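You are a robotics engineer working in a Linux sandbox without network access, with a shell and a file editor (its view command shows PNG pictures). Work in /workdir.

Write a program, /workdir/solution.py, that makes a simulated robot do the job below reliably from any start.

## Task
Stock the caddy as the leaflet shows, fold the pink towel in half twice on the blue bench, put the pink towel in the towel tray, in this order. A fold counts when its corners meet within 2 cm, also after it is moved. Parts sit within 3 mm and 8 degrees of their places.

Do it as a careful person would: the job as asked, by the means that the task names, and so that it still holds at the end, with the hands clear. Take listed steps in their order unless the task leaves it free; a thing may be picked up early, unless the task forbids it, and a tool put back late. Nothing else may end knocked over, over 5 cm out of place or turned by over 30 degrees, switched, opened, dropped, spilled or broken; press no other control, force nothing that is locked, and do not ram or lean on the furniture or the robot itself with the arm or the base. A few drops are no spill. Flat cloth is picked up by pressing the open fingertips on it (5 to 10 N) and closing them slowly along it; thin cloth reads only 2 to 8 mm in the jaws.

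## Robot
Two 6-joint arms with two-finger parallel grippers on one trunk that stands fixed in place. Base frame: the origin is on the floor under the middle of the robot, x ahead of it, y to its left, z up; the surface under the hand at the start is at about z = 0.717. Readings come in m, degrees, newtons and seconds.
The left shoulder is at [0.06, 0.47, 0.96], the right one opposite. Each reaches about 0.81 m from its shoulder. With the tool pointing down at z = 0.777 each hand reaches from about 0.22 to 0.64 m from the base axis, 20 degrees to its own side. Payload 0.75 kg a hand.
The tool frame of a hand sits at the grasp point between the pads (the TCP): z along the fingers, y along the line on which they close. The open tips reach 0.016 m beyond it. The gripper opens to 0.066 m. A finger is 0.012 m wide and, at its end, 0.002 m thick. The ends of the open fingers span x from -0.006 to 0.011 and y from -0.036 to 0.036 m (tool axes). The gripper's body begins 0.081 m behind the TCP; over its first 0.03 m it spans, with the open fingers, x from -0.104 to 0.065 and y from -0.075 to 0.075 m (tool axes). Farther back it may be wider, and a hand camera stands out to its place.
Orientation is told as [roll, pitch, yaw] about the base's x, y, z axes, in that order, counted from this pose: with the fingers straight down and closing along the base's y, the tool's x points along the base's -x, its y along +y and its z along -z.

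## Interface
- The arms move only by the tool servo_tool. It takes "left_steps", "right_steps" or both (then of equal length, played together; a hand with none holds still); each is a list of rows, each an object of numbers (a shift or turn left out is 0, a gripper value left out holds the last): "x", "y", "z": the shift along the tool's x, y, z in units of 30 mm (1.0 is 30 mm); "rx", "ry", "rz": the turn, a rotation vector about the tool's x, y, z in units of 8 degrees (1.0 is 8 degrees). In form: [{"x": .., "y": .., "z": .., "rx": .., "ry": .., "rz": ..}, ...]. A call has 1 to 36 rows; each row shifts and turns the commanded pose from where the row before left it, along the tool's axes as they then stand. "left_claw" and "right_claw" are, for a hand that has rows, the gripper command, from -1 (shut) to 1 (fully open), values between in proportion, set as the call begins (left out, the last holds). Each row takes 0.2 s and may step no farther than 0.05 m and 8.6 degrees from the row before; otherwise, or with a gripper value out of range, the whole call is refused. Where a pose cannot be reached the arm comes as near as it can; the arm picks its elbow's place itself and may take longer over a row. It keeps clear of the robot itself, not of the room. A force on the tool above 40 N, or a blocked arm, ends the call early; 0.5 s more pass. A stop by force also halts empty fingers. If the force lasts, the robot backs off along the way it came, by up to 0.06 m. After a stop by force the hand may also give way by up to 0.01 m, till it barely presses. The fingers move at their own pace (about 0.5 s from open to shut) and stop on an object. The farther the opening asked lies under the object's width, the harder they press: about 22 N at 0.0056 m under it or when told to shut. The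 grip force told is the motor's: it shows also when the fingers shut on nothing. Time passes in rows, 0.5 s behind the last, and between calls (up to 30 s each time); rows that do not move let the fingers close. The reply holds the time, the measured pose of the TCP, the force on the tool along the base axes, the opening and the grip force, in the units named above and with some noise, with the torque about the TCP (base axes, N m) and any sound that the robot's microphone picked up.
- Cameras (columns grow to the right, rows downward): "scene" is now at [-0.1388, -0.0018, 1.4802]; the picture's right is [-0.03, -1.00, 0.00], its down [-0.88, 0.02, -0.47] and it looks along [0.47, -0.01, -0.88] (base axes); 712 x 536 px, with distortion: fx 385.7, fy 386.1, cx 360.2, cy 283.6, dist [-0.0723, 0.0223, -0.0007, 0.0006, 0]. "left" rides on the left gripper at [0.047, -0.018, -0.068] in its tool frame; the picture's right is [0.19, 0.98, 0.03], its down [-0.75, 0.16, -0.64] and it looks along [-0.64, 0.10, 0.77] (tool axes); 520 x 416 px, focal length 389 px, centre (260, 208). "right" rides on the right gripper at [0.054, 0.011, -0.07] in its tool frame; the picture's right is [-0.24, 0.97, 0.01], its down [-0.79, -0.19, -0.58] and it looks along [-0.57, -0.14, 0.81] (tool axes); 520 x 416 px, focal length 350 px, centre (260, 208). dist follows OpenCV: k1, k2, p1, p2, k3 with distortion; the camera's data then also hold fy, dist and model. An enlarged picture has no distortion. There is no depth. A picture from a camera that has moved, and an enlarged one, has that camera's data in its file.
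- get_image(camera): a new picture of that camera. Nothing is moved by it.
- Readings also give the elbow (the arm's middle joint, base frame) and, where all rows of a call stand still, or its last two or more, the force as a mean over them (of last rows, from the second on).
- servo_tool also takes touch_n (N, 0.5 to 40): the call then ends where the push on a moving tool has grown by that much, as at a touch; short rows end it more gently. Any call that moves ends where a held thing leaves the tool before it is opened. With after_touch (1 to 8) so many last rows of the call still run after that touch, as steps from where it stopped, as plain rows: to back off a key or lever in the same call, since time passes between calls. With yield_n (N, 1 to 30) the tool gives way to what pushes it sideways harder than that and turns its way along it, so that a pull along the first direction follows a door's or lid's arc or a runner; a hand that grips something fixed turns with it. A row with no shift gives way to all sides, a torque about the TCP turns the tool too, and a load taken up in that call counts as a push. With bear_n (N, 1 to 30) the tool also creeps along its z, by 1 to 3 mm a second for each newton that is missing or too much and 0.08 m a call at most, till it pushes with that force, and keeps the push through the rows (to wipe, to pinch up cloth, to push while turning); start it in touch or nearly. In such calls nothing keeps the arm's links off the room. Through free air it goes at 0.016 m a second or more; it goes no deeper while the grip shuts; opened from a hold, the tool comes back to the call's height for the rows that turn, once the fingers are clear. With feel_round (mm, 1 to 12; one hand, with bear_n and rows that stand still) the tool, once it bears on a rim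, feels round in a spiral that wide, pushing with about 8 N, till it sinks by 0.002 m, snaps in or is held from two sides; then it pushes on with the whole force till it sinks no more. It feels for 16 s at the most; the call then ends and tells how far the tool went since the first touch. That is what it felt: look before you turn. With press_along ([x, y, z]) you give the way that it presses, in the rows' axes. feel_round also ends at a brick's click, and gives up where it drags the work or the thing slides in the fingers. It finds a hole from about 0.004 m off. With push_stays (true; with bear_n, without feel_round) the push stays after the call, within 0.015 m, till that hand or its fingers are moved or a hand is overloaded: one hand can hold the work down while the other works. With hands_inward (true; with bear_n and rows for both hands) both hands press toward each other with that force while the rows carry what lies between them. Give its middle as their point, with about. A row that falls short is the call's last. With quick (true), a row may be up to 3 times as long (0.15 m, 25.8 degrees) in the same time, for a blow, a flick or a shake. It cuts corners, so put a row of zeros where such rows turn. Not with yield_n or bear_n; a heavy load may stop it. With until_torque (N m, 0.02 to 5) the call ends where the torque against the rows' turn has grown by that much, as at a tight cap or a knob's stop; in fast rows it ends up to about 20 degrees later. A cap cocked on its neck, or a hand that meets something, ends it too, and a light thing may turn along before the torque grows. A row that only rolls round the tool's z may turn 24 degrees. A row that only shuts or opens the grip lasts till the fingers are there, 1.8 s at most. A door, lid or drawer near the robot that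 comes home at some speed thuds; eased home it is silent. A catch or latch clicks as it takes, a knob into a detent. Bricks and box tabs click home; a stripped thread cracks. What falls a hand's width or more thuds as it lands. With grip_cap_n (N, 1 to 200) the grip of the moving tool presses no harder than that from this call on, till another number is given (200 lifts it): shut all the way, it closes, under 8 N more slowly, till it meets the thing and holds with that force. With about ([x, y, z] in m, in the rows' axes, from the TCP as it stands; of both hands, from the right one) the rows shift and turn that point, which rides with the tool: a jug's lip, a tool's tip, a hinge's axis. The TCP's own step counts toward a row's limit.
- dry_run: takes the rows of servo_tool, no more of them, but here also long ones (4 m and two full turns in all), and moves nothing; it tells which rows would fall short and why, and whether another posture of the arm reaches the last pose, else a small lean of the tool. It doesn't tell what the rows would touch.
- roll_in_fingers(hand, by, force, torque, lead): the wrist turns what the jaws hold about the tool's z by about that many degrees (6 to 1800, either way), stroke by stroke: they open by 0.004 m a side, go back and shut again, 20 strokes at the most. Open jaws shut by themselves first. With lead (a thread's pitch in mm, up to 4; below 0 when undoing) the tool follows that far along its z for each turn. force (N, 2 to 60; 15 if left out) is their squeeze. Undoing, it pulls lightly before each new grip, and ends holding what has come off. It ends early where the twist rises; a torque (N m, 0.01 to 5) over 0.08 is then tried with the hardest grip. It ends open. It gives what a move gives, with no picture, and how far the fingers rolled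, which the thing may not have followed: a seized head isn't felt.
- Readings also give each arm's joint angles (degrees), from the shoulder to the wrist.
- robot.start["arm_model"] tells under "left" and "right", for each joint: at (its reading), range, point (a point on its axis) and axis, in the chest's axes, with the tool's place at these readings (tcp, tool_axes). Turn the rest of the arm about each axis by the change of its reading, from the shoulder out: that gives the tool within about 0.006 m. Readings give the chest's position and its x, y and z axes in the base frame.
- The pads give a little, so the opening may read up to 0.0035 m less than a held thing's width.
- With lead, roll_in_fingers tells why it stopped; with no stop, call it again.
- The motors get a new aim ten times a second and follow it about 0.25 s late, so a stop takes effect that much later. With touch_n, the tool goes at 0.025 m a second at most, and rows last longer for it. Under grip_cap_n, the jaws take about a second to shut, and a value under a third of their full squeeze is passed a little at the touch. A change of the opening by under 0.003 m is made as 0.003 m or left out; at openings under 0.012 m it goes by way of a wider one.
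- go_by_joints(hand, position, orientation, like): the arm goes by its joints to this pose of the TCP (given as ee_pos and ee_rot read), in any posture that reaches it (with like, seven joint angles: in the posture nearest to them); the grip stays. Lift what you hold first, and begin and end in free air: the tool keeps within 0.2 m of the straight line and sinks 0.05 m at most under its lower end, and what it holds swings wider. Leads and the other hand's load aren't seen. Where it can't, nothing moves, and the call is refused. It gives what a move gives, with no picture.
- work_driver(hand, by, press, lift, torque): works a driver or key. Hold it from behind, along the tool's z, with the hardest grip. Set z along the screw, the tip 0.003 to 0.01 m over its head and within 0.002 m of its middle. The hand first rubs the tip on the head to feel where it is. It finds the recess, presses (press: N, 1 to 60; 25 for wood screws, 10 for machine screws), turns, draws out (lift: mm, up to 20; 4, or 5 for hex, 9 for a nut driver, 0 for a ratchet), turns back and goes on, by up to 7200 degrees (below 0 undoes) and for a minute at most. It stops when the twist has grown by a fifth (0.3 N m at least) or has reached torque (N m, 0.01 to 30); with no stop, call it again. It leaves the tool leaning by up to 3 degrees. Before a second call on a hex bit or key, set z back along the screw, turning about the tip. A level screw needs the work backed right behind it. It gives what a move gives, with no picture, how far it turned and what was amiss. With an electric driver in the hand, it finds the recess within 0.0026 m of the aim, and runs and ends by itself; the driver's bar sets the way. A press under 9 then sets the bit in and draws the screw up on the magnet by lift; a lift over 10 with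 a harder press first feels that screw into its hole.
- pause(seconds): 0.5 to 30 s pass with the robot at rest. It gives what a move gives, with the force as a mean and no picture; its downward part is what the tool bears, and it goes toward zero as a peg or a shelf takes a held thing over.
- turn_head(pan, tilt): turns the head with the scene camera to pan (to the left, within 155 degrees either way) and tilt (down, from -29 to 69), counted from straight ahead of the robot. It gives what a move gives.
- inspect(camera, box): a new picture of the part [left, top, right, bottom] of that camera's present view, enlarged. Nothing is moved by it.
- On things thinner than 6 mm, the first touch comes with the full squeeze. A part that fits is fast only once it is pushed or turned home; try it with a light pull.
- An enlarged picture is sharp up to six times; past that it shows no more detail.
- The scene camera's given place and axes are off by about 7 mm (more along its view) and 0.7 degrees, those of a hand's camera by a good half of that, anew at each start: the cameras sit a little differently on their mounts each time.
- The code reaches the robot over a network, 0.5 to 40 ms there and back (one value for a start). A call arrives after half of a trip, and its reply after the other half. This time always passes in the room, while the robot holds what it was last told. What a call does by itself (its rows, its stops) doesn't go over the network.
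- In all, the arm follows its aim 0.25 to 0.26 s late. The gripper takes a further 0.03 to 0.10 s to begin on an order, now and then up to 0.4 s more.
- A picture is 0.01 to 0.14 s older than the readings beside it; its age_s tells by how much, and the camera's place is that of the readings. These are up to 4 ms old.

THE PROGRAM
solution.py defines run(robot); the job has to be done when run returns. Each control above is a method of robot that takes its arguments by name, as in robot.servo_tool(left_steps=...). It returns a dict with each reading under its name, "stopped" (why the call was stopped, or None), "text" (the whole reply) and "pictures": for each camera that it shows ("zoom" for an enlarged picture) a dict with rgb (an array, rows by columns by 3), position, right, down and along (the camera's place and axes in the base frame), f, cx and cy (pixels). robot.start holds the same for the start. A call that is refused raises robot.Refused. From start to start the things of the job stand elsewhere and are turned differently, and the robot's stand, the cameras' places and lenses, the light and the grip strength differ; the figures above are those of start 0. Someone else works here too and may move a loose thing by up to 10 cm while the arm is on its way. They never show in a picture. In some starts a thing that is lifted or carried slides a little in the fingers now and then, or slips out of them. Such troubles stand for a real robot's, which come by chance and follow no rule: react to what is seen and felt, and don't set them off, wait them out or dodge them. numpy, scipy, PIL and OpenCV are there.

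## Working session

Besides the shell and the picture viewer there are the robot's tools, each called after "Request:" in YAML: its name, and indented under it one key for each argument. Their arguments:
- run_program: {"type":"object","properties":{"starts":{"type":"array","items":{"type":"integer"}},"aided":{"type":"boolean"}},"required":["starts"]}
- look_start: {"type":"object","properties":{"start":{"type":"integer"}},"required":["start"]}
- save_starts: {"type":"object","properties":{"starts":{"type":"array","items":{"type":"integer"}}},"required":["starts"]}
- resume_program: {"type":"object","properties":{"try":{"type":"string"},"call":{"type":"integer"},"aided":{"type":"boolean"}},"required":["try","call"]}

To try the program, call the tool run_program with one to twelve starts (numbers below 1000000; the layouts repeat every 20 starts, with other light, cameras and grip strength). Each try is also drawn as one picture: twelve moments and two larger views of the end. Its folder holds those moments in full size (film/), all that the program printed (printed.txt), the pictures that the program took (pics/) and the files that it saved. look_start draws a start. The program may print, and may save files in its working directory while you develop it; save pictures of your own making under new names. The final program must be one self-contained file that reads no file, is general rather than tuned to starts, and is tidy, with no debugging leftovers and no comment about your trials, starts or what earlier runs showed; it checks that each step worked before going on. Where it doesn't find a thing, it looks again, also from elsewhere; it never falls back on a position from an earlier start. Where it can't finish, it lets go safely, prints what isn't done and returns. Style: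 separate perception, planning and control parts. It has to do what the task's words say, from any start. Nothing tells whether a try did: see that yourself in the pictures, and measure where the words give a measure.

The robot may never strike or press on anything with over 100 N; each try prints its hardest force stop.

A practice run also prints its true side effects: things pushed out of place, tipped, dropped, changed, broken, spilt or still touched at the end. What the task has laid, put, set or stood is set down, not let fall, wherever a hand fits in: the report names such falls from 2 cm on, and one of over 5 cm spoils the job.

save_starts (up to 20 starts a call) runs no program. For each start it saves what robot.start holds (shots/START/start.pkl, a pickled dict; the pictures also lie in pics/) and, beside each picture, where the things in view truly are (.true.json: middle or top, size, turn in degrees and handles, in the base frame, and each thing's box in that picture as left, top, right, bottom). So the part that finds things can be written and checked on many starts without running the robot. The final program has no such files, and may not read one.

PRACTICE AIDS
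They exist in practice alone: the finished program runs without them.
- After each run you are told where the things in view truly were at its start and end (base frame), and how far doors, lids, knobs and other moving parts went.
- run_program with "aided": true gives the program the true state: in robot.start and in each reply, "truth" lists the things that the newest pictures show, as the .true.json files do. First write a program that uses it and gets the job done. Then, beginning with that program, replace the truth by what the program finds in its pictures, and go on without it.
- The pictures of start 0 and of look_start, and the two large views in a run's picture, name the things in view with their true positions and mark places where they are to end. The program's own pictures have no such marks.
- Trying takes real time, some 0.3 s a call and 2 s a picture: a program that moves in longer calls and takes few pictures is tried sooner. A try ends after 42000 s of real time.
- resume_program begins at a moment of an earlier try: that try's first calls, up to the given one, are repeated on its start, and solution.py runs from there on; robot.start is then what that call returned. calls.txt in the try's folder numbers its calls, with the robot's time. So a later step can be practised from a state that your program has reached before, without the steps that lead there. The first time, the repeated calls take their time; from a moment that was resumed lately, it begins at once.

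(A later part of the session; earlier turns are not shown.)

```bash
cd /workdir && wc -l src/*.py && cat build.sh && cat run_main.py && cat devhook.py && cat src/52_folding.py
```

```text
    20 src/00_head.py
    97 src/05_models.py
   189 src/10_geometry.py
   120 src/20_view.py
   235 src/22_calib.py
   432 src/24_parts.py
   155 src/26_towel.py
   251 src/30_plan.py
   105 src/32_plan_towel.py
   195 src/40_control.py
   341 src/50_task.py
   284 src/52_folding.py
  2424 total
#!/bin/bash
# usage: build.sh [extra experiment file]
cd /workdir; cat src/*.py $1 devhook.py > solution.py; python3 -m py_compile solution.py


def run(robot):
    rig = Rig(robot)
    job = stocking = Stocking(rig.left)
    try:
        rig.right.move(parking_pose(rig.right.body))
        stocking.run()
        job = Folding(rig, stocking.caddy.board_height - BOARD_THICKNESS, stocking.parts())
        job.run()
    except Failure as failure:
        print(f"Stopped because {failure}: {job.undone()}.")
    with suppress(Failure):
        rig.move({arm: [parking_pose(arm.body)] for arm in (rig.left, rig.right)}, opening=FULL_OPENING)

# ---- development hooks (not part of the final program)
import pickle, time, traceback
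np.set_printoptions(precision=4, suppress=True, linewidth=220, formatter={"float": lambda x: "%.3f" % x if abs(x) < 1 and _FINE[0] else "%.1f" % x})
_FINE = [False]
_OUT = []
_SPY = []
def note(*a):
    s = _SPY[0] if _SPY else None
    _OUT.append((f"[{len(s.calls)} {s.t:.0f}s] " if s else "") + " ".join("%.4g" % x if isinstance(x, (float, np.floating)) else str(x) for x in a).replace("\n", " "))
class Spy:
    def __init__(self, robot):
        self.r = robot; self.start = robot.start; self.Refused = robot.Refused; self.calls = []; self.t = 0; self.truth = robot.start.get("truth")
    def __getattr__(self, name):
        def call(**k):
            r = getattr(self.r, name)(**k)
            self.calls.append((name, k, r)); self.t = r.get("t", self.t); self.truth = r.get("truth") or self.truth
            if r.get("stopped") or "out of reach" in r["text"] or "sound" in r["text"]:
                note("!!", r.get("stopped"), {a: r[a] for a in r if "reach" in a or "sound" in a})
            return r
        return call
def true(name):
    return [t for t in (_SPY[0].truth or []) if t["name"] == name] if _SPY else []
_run = run
def run(robot):
    spy = Spy(robot); _SPY[:] = [spy]; del _OUT[:]; t0 = time.time(); c0 = time.process_time()
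    try:
        _run(spy)
    except Exception:
        note("EXC", traceback.format_exc().splitlines()[-1], [(f.name, f.line[:40]) for f in traceback.extract_tb(__import__("sys").exc_info()[2])[:1:-1]]); print(traceback.format_exc()[-60:])
    note("wall", time.time() - t0, "cpu", time.process_time() - c0)
    open("out.txt", "w").write("\n".join(_OUT) + "\n")
    pickle.dump(dict(start=spy.start, calls=spy.calls, keep=KEEP), open("log.pkl", "wb"))
KEEP = {}
def tc():
    t=true('pink towel')
    if t: KEEP['tc']=np.array(t[0]['own_corners'])+KEEP.get('off',0)
    return KEEP.get('tc',np.zeros((4,3))).copy()
def mm(x): return np.round(np.nan_to_num(np.asarray(x))*1e3).astype(int).tolist()
def gap4(X):
    c=tc();d=(c[[0,1,2]]-c[3])@np.array([X,np.cross(UP,X),UP]).T
    return 'x',mm(d[:,0]),'y',mm(d[:,1]),'xy',mm(max(np.linalg.norm((a-b)[:2]) for a in c for b in c)),'3d',mm(max(np.linalg.norm(a-b) for a in c for b in c))

# Looks at the open towel: the target beside its middle, then distance, yaw, lean and roll.
LEFT_TOWEL_LOOKS = ((0, 0, 0.42, -75, 10, 0), (-0.1, 0.1, 0.30, -10, -20, 0),
                    (0.15, 0.15, 0.30, -30, 15, 0), (-0.1, -0.1, 0.35, -60, 15, 0))
RIGHT_TOWEL_LOOKS = ((0, 0, 0.40, 10, -15, 0), (-0.1, -0.15, 0.28, -30, -20, 0),
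                     (-0.15, -0.05, 0.28, 70, -10, 0), (0.15, -0.15, 0.26, 30, 20, 0),
                     (0.1, 0.1, 0.42, 45, 20, -15), (-0.15, 0.15, 0.30, 70, 20, 0),
                     (0, 0, 0.36, 100, 5, 15), (-0.05, -0.1, 0.33, 35, -30, -10))
FULL_GRIP = 200
MOST_TOWEL_SETBACKS = 6


class Folding:
    """Folds the towel, first away from the robot with both hands, then to the left with the right
    hand, which also draws it into the tray."""

    def __init__(self, rig, bench, parts):
        self.rig, self.left, self.right = rig, rig.left, rig.right
        self.bench, self.parts = bench, parts
        self.cloth = self.tray = None

    def run(self):
        self.measure()
        setbacks = 0
        while step := self.next_step():
            try:
                step()
                if self.next_step() == step:
                    raise Failure("the towel did not follow the hand")
            except Failure as failure:
                note("FAIL", failure)
                self.let_go()
                setbacks += 1
                if setbacks > MOST_TOWEL_SETBACKS:
                    raise
                self.find_cloth(2)
                self.find_tray()

    def next_step(self):
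        """What is to be done with the towel as it was last seen; None if it lies folded in the tray."""
        layers = layers_of(self.cloth)
        if layers is None:
            raise Failure("the towel lies crumpled")
        if layers == 4 and self.tray.distance_to(self.cloth.points).max() < 0.0:
            return None
        return {1: self.fold_away, 2: self.fold_left, 4: self.put_in_tray}[layers]

    def undone(self):
        folded = self.cloth is not None and layers_of(self.cloth) == 4
        return "the towel is not " + ("" if folded else "folded and not ") + "in the tray"

    def let_go(self):
        """Lays down what the hands still hold, and takes them out of the way."""
        tips = {arm: apply(arm.where(), TIP) for arm in (self.left, self.right)}
        low = {arm: [reaching(arm.body, tips_at(at_height(tip, min(tip[2], self.bench + 0.03)),
                                                yaw_of(arm.where())))]
               for arm, tip in tips.items() if arm.opening() < 0.03}
        if low:
            self.rig.move(low, 0.06)
            self.rig.grip(low, 0.04, rest=3)
            self.rig.move({arm: [shifted(T, UP * 0.1)] for arm, [T] in low.items()}, 0.07, opening=FULL_OPENING)
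        self.left.move(parking_pose(self.left.body))

    def look_at(self, arm, target, *how):
        view = look_at(arm, target, *how, self.bench + 0.13)
        view.clear = view.beside(self.parts)
        return view

    def survey(self, arm, likeness, near, above):
        """The whole outline of the towel or the tray, from as many looks as that takes."""
        target, views, outline = at_height(near, self.bench + above), [], None
        elsewhere = target + 0.16 * circle(5)
        for count in range(7):
            outward = np.degrees(bearing(target - arm.body.chain.shoulder))
            views.append(self.look_at(arm, target, 0.36, outward + (-35, 30, 0)[count % 3], -22, 0))
            outline = Chart(views, target[2]).outline(likeness)
            if outline is None:
                target = elsewhere[count % 5]
            elif len(outline.unseen) > 10:
                target = outline.unseen[len(outline.unseen) // 2]
            elif count:
                break
            else:
                target = outline.middle
        if outline is None:
            raise Failure("the towel or its tray was not found")
        note("survey", len(views), mm(outline.middle), mm(outline.size), np.degrees(outline.yaw), outline.fullness)
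        return outline

    def find_cloth(self, layers):
        self.cloth = self.survey(self.right, pinkness, self.cloth.middle, 0.003 * layers)

    def find_tray(self):
        near = self.tray.middle if self.tray else self.cloth.middle - 0.32 * self.cloth.left
        self.tray = self.survey(self.right, tealness, near, TRAY_RIM)

    def measure(self):
        """Finds the towel with the left arm, and calibrates the right arm on its corners."""
        left, right, level = self.left, self.right, self.bench + 0.003
        between_arms = (left.body.chain.shoulder + right.body.chain.shoulder) / 2 + [0.4, 0.05, 0]
        for aside in (0.0, 0.025, -0.025):
            cloth = self.survey(left, pinkness, between_arms, 0.003)
            theirs = [self.look_at(left, apply(cloth.frame, [x, y + aside, 0]), *how)
                      for x, y, *how in LEFT_TOWEL_LOOKS]
            left.move(parking_pose(left.body))
            colours = bench_colour(theirs[0]), bench_colour(self.look_at(right, cloth.middle, 0.4, 40, -5, 0))
            if all(colour is not None for colour in colours):
                right.balance = right.balance * colours[0] / colours[1]
            views = [self.look_at(right, apply(cloth.frame, [x, y + aside, 0]), *how)
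                     for x, y, *how in RIGHT_TOWEL_LOOKS]
            if calibrate_on_towel(right.body, views, theirs, cloth):
                self.cloth = Chart(views, level).outline(pinkness)
                KEEP.update(left=left.body.errors, right=right.body.errors, right_balance=right.balance, bench=self.bench)
                return self.find_tray()
        raise Failure("the towel could not be measured")

    def check_hold(self, arms, pinch):
        if any(arm.opening() < pinch.least_gap for arm in arms):
            raise Failure("the towel is not in the hand")

    def pinch(self, hands, pinch, inward=np.zeros(3)):
        """Presses the open fingertips on the cloth at these poses, and shuts them slowly along it."""
        def lifted(height):
            return {arm: [shifted(hand, UP * height)] for arm, hand in hands.items()}

        for height, speed in ((0.05, 0.12), (0.02, 0.06), (0.007, 0.03)):
            self.rig.move(lifted(height), speed, opening=pinch.opening, grip_cap_n=FULL_GRIP)
        self.rig.move(lifted(0.0), 0.03, rest=2, pushes=dict.fromkeys(hands, pinch.press))
        for _ in range(2):
            lacking = {arm: np.clip(pinch.press - arm.read("force")[2], 0.0, 4.0) for arm in hands}
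            note("press", [(arm.read("force")[2], mm(apply(arm.where(), TIP) - apply(hands[arm], TIP))) for arm in hands])
            if max(lacking.values()) < 1.0:
                break
            self.rig.play({arm: [arm.harder(lacking[arm])] * 3 for arm in hands}, None)
        step = pinch.opening / 16 * inward
        for share in (0.75, 0.5, 0.25, 0.0):
            self.rig.play({arm: [shifted(arm.command, n * step * (share > 0)) for n in (1, 2)] for arm in hands},
                          share * pinch.opening)
        note("closed", [(arm.read("force")[2], mm(apply(arm.where(), TIP) - apply(hands[arm], TIP))) for arm in hands])
        hands = {arm: shifted(hand, 6 * step) for arm, hand in hands.items()}
        self.rig.move(lifted(0.015), 0.03, rest=2, opening=0.0)
        note("gap", [arm.opening() for arm in hands])
        self.check_hold(hands, pinch)

    def carry(self, stops, pinch, speed=0.06, rest=1):
        """Takes the held cloth through the stops, one at a time."""
        for poses in zip(*stops.values()):
            for _ in range(2):
                whole = self.rig.move({arm: [T] for arm, T in zip(stops, poses)}, speed, rest)
                self.check_hold(stops, pinch)
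                if whole:
                    break

    def edge_in(self, view, layers, expected, way, band=0.012):
        """Where a view shows the towel's edge that faces this way near this point, or None."""
        expected = at_height(expected, self.bench + CLOTH_THICKNESS * layers)
        outline = Chart([view], expected[2]).outline(pinkness, expected)
        edge = outline.edge(expected, way, band) if outline else None
        return at_height(edge, self.bench) if outline and outline.shows(edge) else None

    def confirm_edge(self, view, layers, expected, way, band=0.012):
        edge = self.edge_in(view, layers, expected, way, band)
        if edge is None or flat_distance(edge, expected) > 0.018:
            raise Failure("the towel is not where it was")
        return edge

    def far_corner_offset(self, arm, expected, outward):
        """How far ahead of this point, and to its left, the corner lies that trails on the bench.

        The second is None where the hanging cloth hides it."""
        view, ahead = arm.look(), self.cloth.ahead
        edges = [(self.edge_in(view, 1, expected - along * outward, ahead), along)
                 for along in (0.025, 0.05, 0.075, 0.1)]
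        beyond = np.median([0.0] + [(edge - expected) @ ahead - 0.07 * along
                                    for edge, along in edges if edge is not None])
        side = self.edge_in(view, 1, expected + (beyond - 0.012) * ahead, outward, 0.006)
        if side is None or abs((side - expected) @ outward) > 0.025:
            return beyond, None
        return beyond, (side - expected) @ self.cloth.left + 0.001

    def fold_away(self):
        cloth, pinch = self.cloth, CORNER_PINCH
        ahead, sides = cloth.ahead, {self.left: 1, self.right: -1}
        yaws = {arm: cloth.yaw - side * np.pi / 2 for arm, side in sides.items()}
        corners = dict(zip(sides, cloth.corners))
        self.rig.move({arm: [tips_at(corners[arm] + 0.015 * ahead + 0.05 * side * cloth.left + UP * 0.13, yaws[arm])]
                       for arm, side in sides.items()}, rest=4, opening=FULL_OPENING)
        points, margins = {}, {}
        for arm, side in sides.items():
            view, outward = arm.look(), side * cloth.left
            front = self.confirm_edge(view, 1, corners[arm] - 0.025 * outward, -ahead)
            corner = self.confirm_edge(view, 1, front + 0.025 * (ahead + outward), outward) - 0.025 * ahead
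            note("corner", mm(corner - corners[arm]), mm(corner - tc()[(1 - side) // 2]))
            margins[arm] = margin_clear_of(self.tray, corner, ahead, -outward)
            points[arm] = corner + pinch.inset * ahead - margins[arm] * outward
        hands = {arm: tips_at(points[arm] + UP * pinch.height, yaws[arm]) for arm in sides}
        self.pinch(hands, pinch)
        aside = shift_clear_of(self.tray, cloth) * cloth.left
        self.carry({arm: [shifted(hand, aside + 0.05 * ahead + UP * 0.1), shifted(hand, aside + 0.02 * ahead + UP * 0.21)]
                    for arm, hand in hands.items()}, pinch, 0.08, 3)
        expected = {arm: points[arm] + aside + 0.121 * ahead + side * margins[arm] * cloth.left
                    for arm, side in sides.items()}
        offsets = {arm: self.far_corner_offset(arm, expected[arm], side * cloth.left) for arm, side in sides.items()}
        seen = [left for _, left in offsets.values() if left is not None] or [-0.003]
        ends = {}
        for arm, side in sides.items():
            beyond, left = offsets[arm]
            corner = expected[arm] + beyond * ahead + (seen[0] if left is None else left) * cloth.left
            note("far", mm(beyond), left, mm((corner - tc()[(5 + side) // 2]) @ cloth.frame[:3, :3]))
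            flap = pinch.flap + 0.25 * (margins[arm] - CORNER_MARGIN)
            ends[arm] = corner + (0.002 - flap) * ahead + (LAYER_LEAD[arm.side] - side * margins[arm]) * cloth.left

        def way(*stations):
            return {arm: fold_way(arm.body, ends[arm], yaws[arm], ahead, stations) for arm in sides}

        self.carry(way((0.115, 0.129), (0.055, 0.074), (0.0, 0.018)), pinch)
        self.rig.move(way((0.0, 0.018)), rest=4, opening=0.04)
        self.rig.move(way((0.0, 0.13)), 0.07, opening=FULL_OPENING)
        note("FOLD1", mm((tc()[[0, 1]] - tc()[[3, 2]]) @ cloth.frame[:3, :3]))
        self.left.move(parking_pose(self.left.body))
        self.find_cloth(2)

    def pinch_right_edge(self, pinch, layers):
        """Pinches the middle of the cloth's right edge; the point on the bench where that was."""
        arm, cloth = self.right, self.cloth
        expected = at_height(cloth.edge(cloth.middle + 0.003 * cloth.ahead, -cloth.left), self.bench)
        arm.move(reaching(arm.body, tips_at(expected - 0.06 * cloth.ahead + UP * 0.11, cloth.yaw)),
                 rest=4, opening=FULL_OPENING)
        edge = self.confirm_edge(arm.look(), layers, expected, -cloth.left, 0.03)
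        note("edge", mm((edge - expected) @ cloth.left), mm((edge - tc()[2]) @ cloth.frame[:3, :3]))
        point = edge + pinch.inset * cloth.left
        hand = tilted(tips_at(point + UP * pinch.height, cloth.yaw), EDGE_ROLL * cloth.ahead)
        gathered = 0.4 * pinch.opening * cloth.left
        hand = shifted(reaching(arm.body, shifted(hand, gathered), level=True), -gathered)
        self.pinch({arm: hand}, pinch, cloth.left)
        return point

    def trailing_corner(self, expected):
        """Where the left camera sees the far corner of the lifted strip's left end."""
        ahead, left = self.cloth.ahead, self.cloth.left
        for how in ((0.4, -70, 8, 0), (0.36, -55, 15, 0), (0.44, -85, 8, 0)):
            view = self.look_at(self.left, expected - 0.075 * ahead, *how)
            end = self.edge_in(view, 2, expected - 0.045 * ahead, left, 0.03)
            side = None if end is None else self.edge_in(view, 2, end - 0.02 * left + 0.045 * ahead, ahead)
            if side is not None:
                return side + 0.02 * left
        return expected

    def fold_left(self):
        arm, cloth, pinch = self.right, self.cloth, END_PINCH
        point = self.pinch_right_edge(pinch, 2)
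        self.carry({arm: fold_way(arm.body, point, cloth.yaw, cloth.left, ((-0.04, 0.105), (0.0, 0.185)))},
                   pinch, 0.08, 3)
        far = self.trailing_corner(point + 0.145 * cloth.left + 0.075 * cloth.ahead)
        note("end", mm((far - tc()[[0, 3]]) @ cloth.left), mm((far - tc()[[0, 3]]) @ cloth.ahead), mm((tc()[3] - point) @ cloth.frame[:3, :3]))
        margin = (cloth.edge(point, cloth.ahead) - point) @ cloth.ahead
        flap = pinch.flap + (-0.005 if arm.opening() > DOUBLED_GAP else 0.002)
        end = far - margin * cloth.ahead - flap * cloth.left

        def way(*stations):
            return {arm: fold_way(arm.body, end, cloth.yaw, cloth.left, stations)}

        self.carry(way((0.10, 0.135), (0.05, 0.087), (0.012, 0.048), (0.002, 0.034), (0.0, 0.028)), pinch)
        self.rig.look_from_head(end - 0.03 * cloth.left, 0.15)
        self.rig.move(way((-0.0145, 0.028)), 0.04, 0, opening=0.037)
        self.rig.move(way((-0.029, 0.028)), 0.04, 0, opening=FULL_OPENING)
        self.rig.move(way((-0.06, 0.036), (-0.07, 0.12)), 0.05)
        self.rig.look_from_head(end - 0.03 * cloth.left, 0.15)
        note("FOLD2", gap4(cloth.ahead))
        self.left.move(parking_pose(self.left.body))
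        self.find_cloth(4)

    def put_in_tray(self):
        arm, pinch = self.right, SPINE_PINCH
        self.find_tray()
        point = self.pinch_right_edge(pinch, 3)
        stops = way_into_tray(arm.body, point, self.cloth, self.tray, self.bench + TRAY_FLOOR)
        self.carry({arm: stops}, pinch, 0.05)
        arm.grip(0.05, rest=4)
        arm.move(reaching(arm.body, shifted(stops[-1], UP * 0.1)), speed=0.06, opening=FULL_OPENING)
        note("LAID", gap4(heading(yaw_of(stops[-1]))))
        self.cloth = self.survey(arm, pinkness, self.tray.middle, 0.016)
        note("in tray", mm(apply(inverse(pose(self.tray.middle, turn(UP * yaw_of(stops[-1])))), self.cloth.middle)), mm(self.tray.distance_to(self.cloth.points).max()))
```

```bash
cd /workdir && cat src/32_plan_towel.py && cat src/26_towel.py
```

```text
# ======================================================================
# Planning: the folds and the way into the tray
# ======================================================================

@dataclass(frozen=True)
class Pinch:
    """How an edge of the towel is pinched up: the opening, how far inside the edge the hand stands,
    the pressed layers' height, the press in newtons, and the least gap that tells a whole hold."""
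    opening: float
    inset: float
    height: float
    press: float
    least_gap: float

    @property
    def flap(self):
        """The length of cloth that is gathered between the fingers."""
        return self.inset + self.opening / 2


CORNER_PINCH = Pinch(0.050, 0.018, 0.004, 7.0, 0.002)
END_PINCH = Pinch(0.050, 0.025, 0.005, 9.0, 0.0060)
SPINE_PINCH = Pinch(0.066, 0.020, 0.009, 8.0, 0.0068)
# From this gap on, the two layers' ends are doubled over in the jaws; under it they stand up.
DOUBLED_GAP = 0.008
# How far from the towel's side its corners are pinched.
CORNER_MARGIN = 0.014
# The first fold lays the upper layer this far to the left: as the inner layer of the second fold
# it has the shorter way round, and would else stand out at the other end.
LAYER_LEAD = {"left": 0.016, "right": 0.009}
# The turn by which the finger that stands beyond a thick edge is brought down to the bench.
EDGE_ROLL = 0.07
# The rim draws the upper layers back; fingers that point the way of the drag make up for that.
DRAG_ROLL = 0.7


def layers_of(cloth):
    """In how many layers the towel lies, told by its outline; None if it lies in no plain shape."""
    for layers, size in ((1, (1, 1)), (2, (0.5, 1)), (4, (0.5, 0.5))):
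        if np.abs(cloth.size - TOWEL_SIDE * np.array(size)).max() < 0.045 and cloth.fullness > 0.72:
            return layers
    return None


def tilted(T, rotation_vector):
    """The hand's pose, turned about its fingertips."""
    tips = apply(T, TIP)
    return pose(tips, turn(rotation_vector)) @ pose(-tips) @ T


def reaching(body, T, level=False, most=45):
    """The pose, its fingers leaning out as little as the arm needs to reach it.

    If the tips are to stay level, they lean only about their closing line."""
    axis = np.cross(heading(bearing(T[:3, 3] - body.chain.shoulder)), UP)
    if level:
        axis = T[:3, 1] * np.sign(T[:3, 1] @ axis)
    for spare, lean in product((0.05, 0.035, 0.02), np.radians(np.arange(0, most + 1, 3))):
        if body.reaches(tilted(T, axis * lean), spare):
            return tilted(T, axis * lean)
    raise Failure("a place is out of reach")


def rolled(body, T):
    """The pose, its fingers pointing to its right as far as a drag wants and the arm allows."""
    for roll, lean in product(np.linspace(DRAG_ROLL, 0.0, 8), (0.0, 0.08, 0.16)):
        hand = tilted(tilted(T, roll * T[:3, 0]), -lean * T[:3, 1])
        if body.reaches(hand, 0.04):
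            return hand
    return reaching(body, T)


def fold_way(body, end, yaw, way, stations):
    """Hand poses that bring the fingertips to the end of a fold that goes this way.

    Each station tells how far they are short of the end, and how far above it."""
    return [reaching(body, tips_at(end - short * way + UP * above, yaw)) for short, above in stations]


def margin_clear_of(tray, corner, ahead, inward):
    """How far from its side a corner has to be pinched for the fingers to miss the tray."""
    line = corner + np.linspace(-0.01, CORNER_PINCH.flap, 8)[:, None] * ahead
    for margin in np.arange(CORNER_MARGIN, 0.1, 0.004):
        if tray.distance_to(line + margin * inward).min() > 0.017:
            break
    return margin


def shift_clear_of(tray, cloth):
    """How far the towel has to go to the left for its near half to lie clear of the tray."""
    side = apply(cloth.frame, [[x, -cloth.size[1] / 2, 0] for x in np.linspace(-0.17, 0.01, 20)])
    return float(np.clip(0.02 - tray.distance_to(side).min(), 0.0, 0.05))


def way_into_tray(body, spine, bundle, tray, floor):
    """Hand poses that draw the folded towel by its spine over the rim, to lie square in the tray."""
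    straight = bearing(tray.middle - bundle.middle) + np.pi / 2
    yaw = straight + wrap(tray.yaw - straight, np.pi / 2)
    way = heading(yaw - np.pi / 2)
    end = at_height(tray.middle, floor) + 0.042 * way
    stations = ((spine + UP * 0.052, bundle.yaw), (spine + 0.02 * way + UP * 0.058, bundle.yaw),
                (end - 0.08 * way + UP * 0.052, yaw), (end - 0.02 * way + UP * 0.042, yaw),
                (end + UP * 0.028, yaw))
    return [rolled(body, tips_at(point, turned)) for point, turned in stations]
# ======================================================================
# Perception: the towel and the tray
# ======================================================================

def pinkness(view):
    """From zero to one: how much each pixel looks like the towel; glare makes it paler."""
    hsv = view.hsv
    least = np.where(view.glare[..., 0], 0.05, 0.12)
    return (hue_match(hsv, 325, 48) * np.clip((hsv[..., 1] - least) / 0.08, 0, 1)
            * (hsv[..., 2] > 0.25) * ~view.glare[..., 1]).astype(np.float32)


def tealness(view):
    hsv = view.hsv
    return hue_match(hsv, 180, 17) * np.clip((hsv[..., 1] - 0.4) / 0.1, 0, 1) * (hsv[..., 2] > 0.15)


def largest_patch(mask):
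    labels, count = ndimage.label(mask)
    return labels == 1 + np.argmax(np.bincount(labels.ravel())[1:]) if count else mask


class Chart:
    """What several views show of one level, as seen from straight above."""
    CELL = 0.0015

    def __init__(self, views, height):
        self.views = views
        self.grid = plane_grid(pose([0.47, -0.05, height]), 0.36, 0.6, self.CELL)
        self.pixels = [view.project(self.grid) for view in views]
        self.weights = []
        for view, pixels in zip(views, self.pixels):
            rays = view.camera[:3, 3] - self.grid
            self.weights.append(sample(view.clear, pixels) * rays[..., 2] ** 2 / (rays ** 2).sum(-1) ** 2)

    def outline(self, likeness, near=None):
        """The largest patch of one look, anywhere or in the neighbourhood of a point; or None."""
        alike = sum(weight * sample(likeness(view), pixels)
                    for view, pixels, weight in zip(self.views, self.pixels, self.weights))
        known = sum(self.weights) > 0
        if near is not None:
            known &= np.linalg.norm(self.grid - near, axis=-1) < 0.06
        mask = ndimage.binary_opening(known & (alike > 0.5 * sum(self.weights)))
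        patch = ndimage.binary_fill_holes(largest_patch(mask))
        if patch.sum() < 150:
            return None
        return Outline(self.grid[patch],
                       self.grid[ndimage.binary_dilation(patch, iterations=3) & ~known & ~patch])


# The ways out of a rectangle to its corners: near left, near right, far right, far left.
DIAGONALS = np.array([[-1.0, 1, 0], [-1, -1, 0], [1, -1, 0], [1, 1, 0]])


class Outline:
    """A flat thing: the points that it covers, those beside it that no view showed, and the
    least rectangle round it, whose x points more or less ahead."""

    def __init__(self, points, unseen):
        self.points, self.unseen = points, unseen
        angle = np.radians(cv2.minAreaRect(np.float32(points[:, :2]))[2])
        self.yaw = wrap(angle, np.pi / 2)
        rotation = turn(UP * self.yaw)
        local = points @ rotation
        self.middle = rotation @ (local.max(0) + local.min(0)) / 2
        self.frame = pose(self.middle, rotation)
        self.ahead, self.left = rotation.T[:2]
        self.size = np.ptp(local, axis=0)[:2]
        self.fullness = len(points) * Chart.CELL ** 2 / self.size.prod()
        self.outward = unit(DIAGONALS @ rotation.T)
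        self.corners = points[np.argmax(points @ self.outward.T, 0)]

    def edge(self, start, way, band=0.012):
        """Where a line from this point, along this way, leaves the thing for good."""
        offsets = self.points - start
        reaches = np.sort(offsets[np.abs(offsets @ np.cross(UP, way)) < band] @ way)
        outermost = round(band / Chart.CELL)
        return start + way * (reaches[-outermost] if len(reaches) > 4 * outermost else np.nan)

    def shows(self, point):
        """Whether the outline is seen at this point, rather than cut off by a view's end."""
        return np.isfinite(point).all() and np.sum(np.linalg.norm(self.unseen - point, axis=1) < 0.008) < 12

    def distance_to(self, points):
        """How far points are beside the rectangle; negative inside it."""
        beyond = np.abs(apply(inverse(self.frame), points)[..., :2]) - self.size / 2
        return np.linalg.norm(np.maximum(beyond, 0), axis=-1) + np.minimum(beyond.max(-1), 0)


def bench_colour(view):
    """The bench's blue beside the towel, by which one camera's colours are matched to the other's."""
    towel = largest_patch(pinkness(view) > 0.5)
    distance = ndimage.distance_transform_edt(~towel)
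    bench = ((abs(distance - 25) < 15) & (hue_match(view.hsv, 215, 22) > 0.4)
             & (view.hsv[..., 1] > 0.2) & (view.hsv[..., 1] < 0.58) & (view.hsv[..., 2] > 0.3))
    return np.median(view.rgb[bench], 0) if bench.sum() > 300 else None


def corner_pixel(view, expected, outward):
    """Where a view shows this corner of the flat towel, or None."""
    pink = pinkness(view)
    contours = cv2.findContours(np.uint8(pink > 0.5), cv2.RETR_EXTERNAL, cv2.CHAIN_APPROX_NONE)[0]
    pixels = np.vstack([np.zeros((0, 2))] + [c[:, 0] for c in contours if cv2.contourArea(c) > 1200])
    offsets = view.on_level(pixels, expected[2]) - expected
    near = np.linalg.norm(offsets, axis=1) < 0.12
    if not near.any():
        return None
    pixel = pixels[near][np.argmax(offsets[near] @ outward)]
    around = view.project(view.on_level(pixel, expected[2]) + 0.012 * circle(48)[None])
    brightness = sample(view.hsv[..., 2], around)
    if (sample(view.clear, around).min() < 0.99 or np.percentile(brightness, 10) < 0.27 * brightness.max()
            or not 0.19 < sample(pink, around).mean() < 0.35):
        return None
    redness = cv2.GaussianBlur(np.maximum(view.rgb[..., 0] - view.rgb[..., 1], -25), (0, 0), 0.7)
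    return cv2.cornerSubPix(redness, np.float32([[pixel]]), (7, 7), (1, 1),
                            (cv2.TERM_CRITERIA_COUNT, 10, 0))[0, 0].astype(float)


def corner_sightings(views, cloth):
    return [(view, [number], pixel, 0.7) for view in views for number in range(4)
            if (pixel := corner_pixel(view, cloth.corners[number], cloth.outward[number])) is not None]


def calibrate_on_towel(body, views, other_views, cloth):
    """Calibrates an arm on the towel's corners, which the other, calibrated arm has seen too.

    That also tells the one thing that the other arm could not find alone: its first joint's offset.
    False if the corners were not seen well enough."""
    other = other_views[0].body
    axis = pose(other.chain.points[0])
    sightings, theirs = corner_sightings(views, cloth), corner_sightings(other_views, cloth)
    note("sightings", len(sightings), len(theirs))
    if len(sightings) < 6 or len(theirs) < 3:
        return False

    def swing(z):
        return axis @ pose(np.zeros(3), turn(other.chain.axes[0] * z[0])) @ inverse(axis)

    def corners(z):
        return cloth.corners + z[1:].reshape(4, 3)

    def their_misses(z):
        return np.ravel([(view.project(corners(z)[which]) - pixel) / (2 * noise)
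                         for view, which, pixel, noise in theirs])

    z, miss = calibrate(body, views, sightings, lambda z: apply(swing(z), corners(z)),
                        [JOINT_SPREAD[0]] + [0.01, 0.01, 0.002] * 4, their_misses)
    note("corners", miss, z[1:] * 1e3, np.abs(their_misses(z)).max())
    if miss > 2.5:
        body.errors = np.zeros(12)
        return False
    other.errors[0] += z[0]
    return True
```

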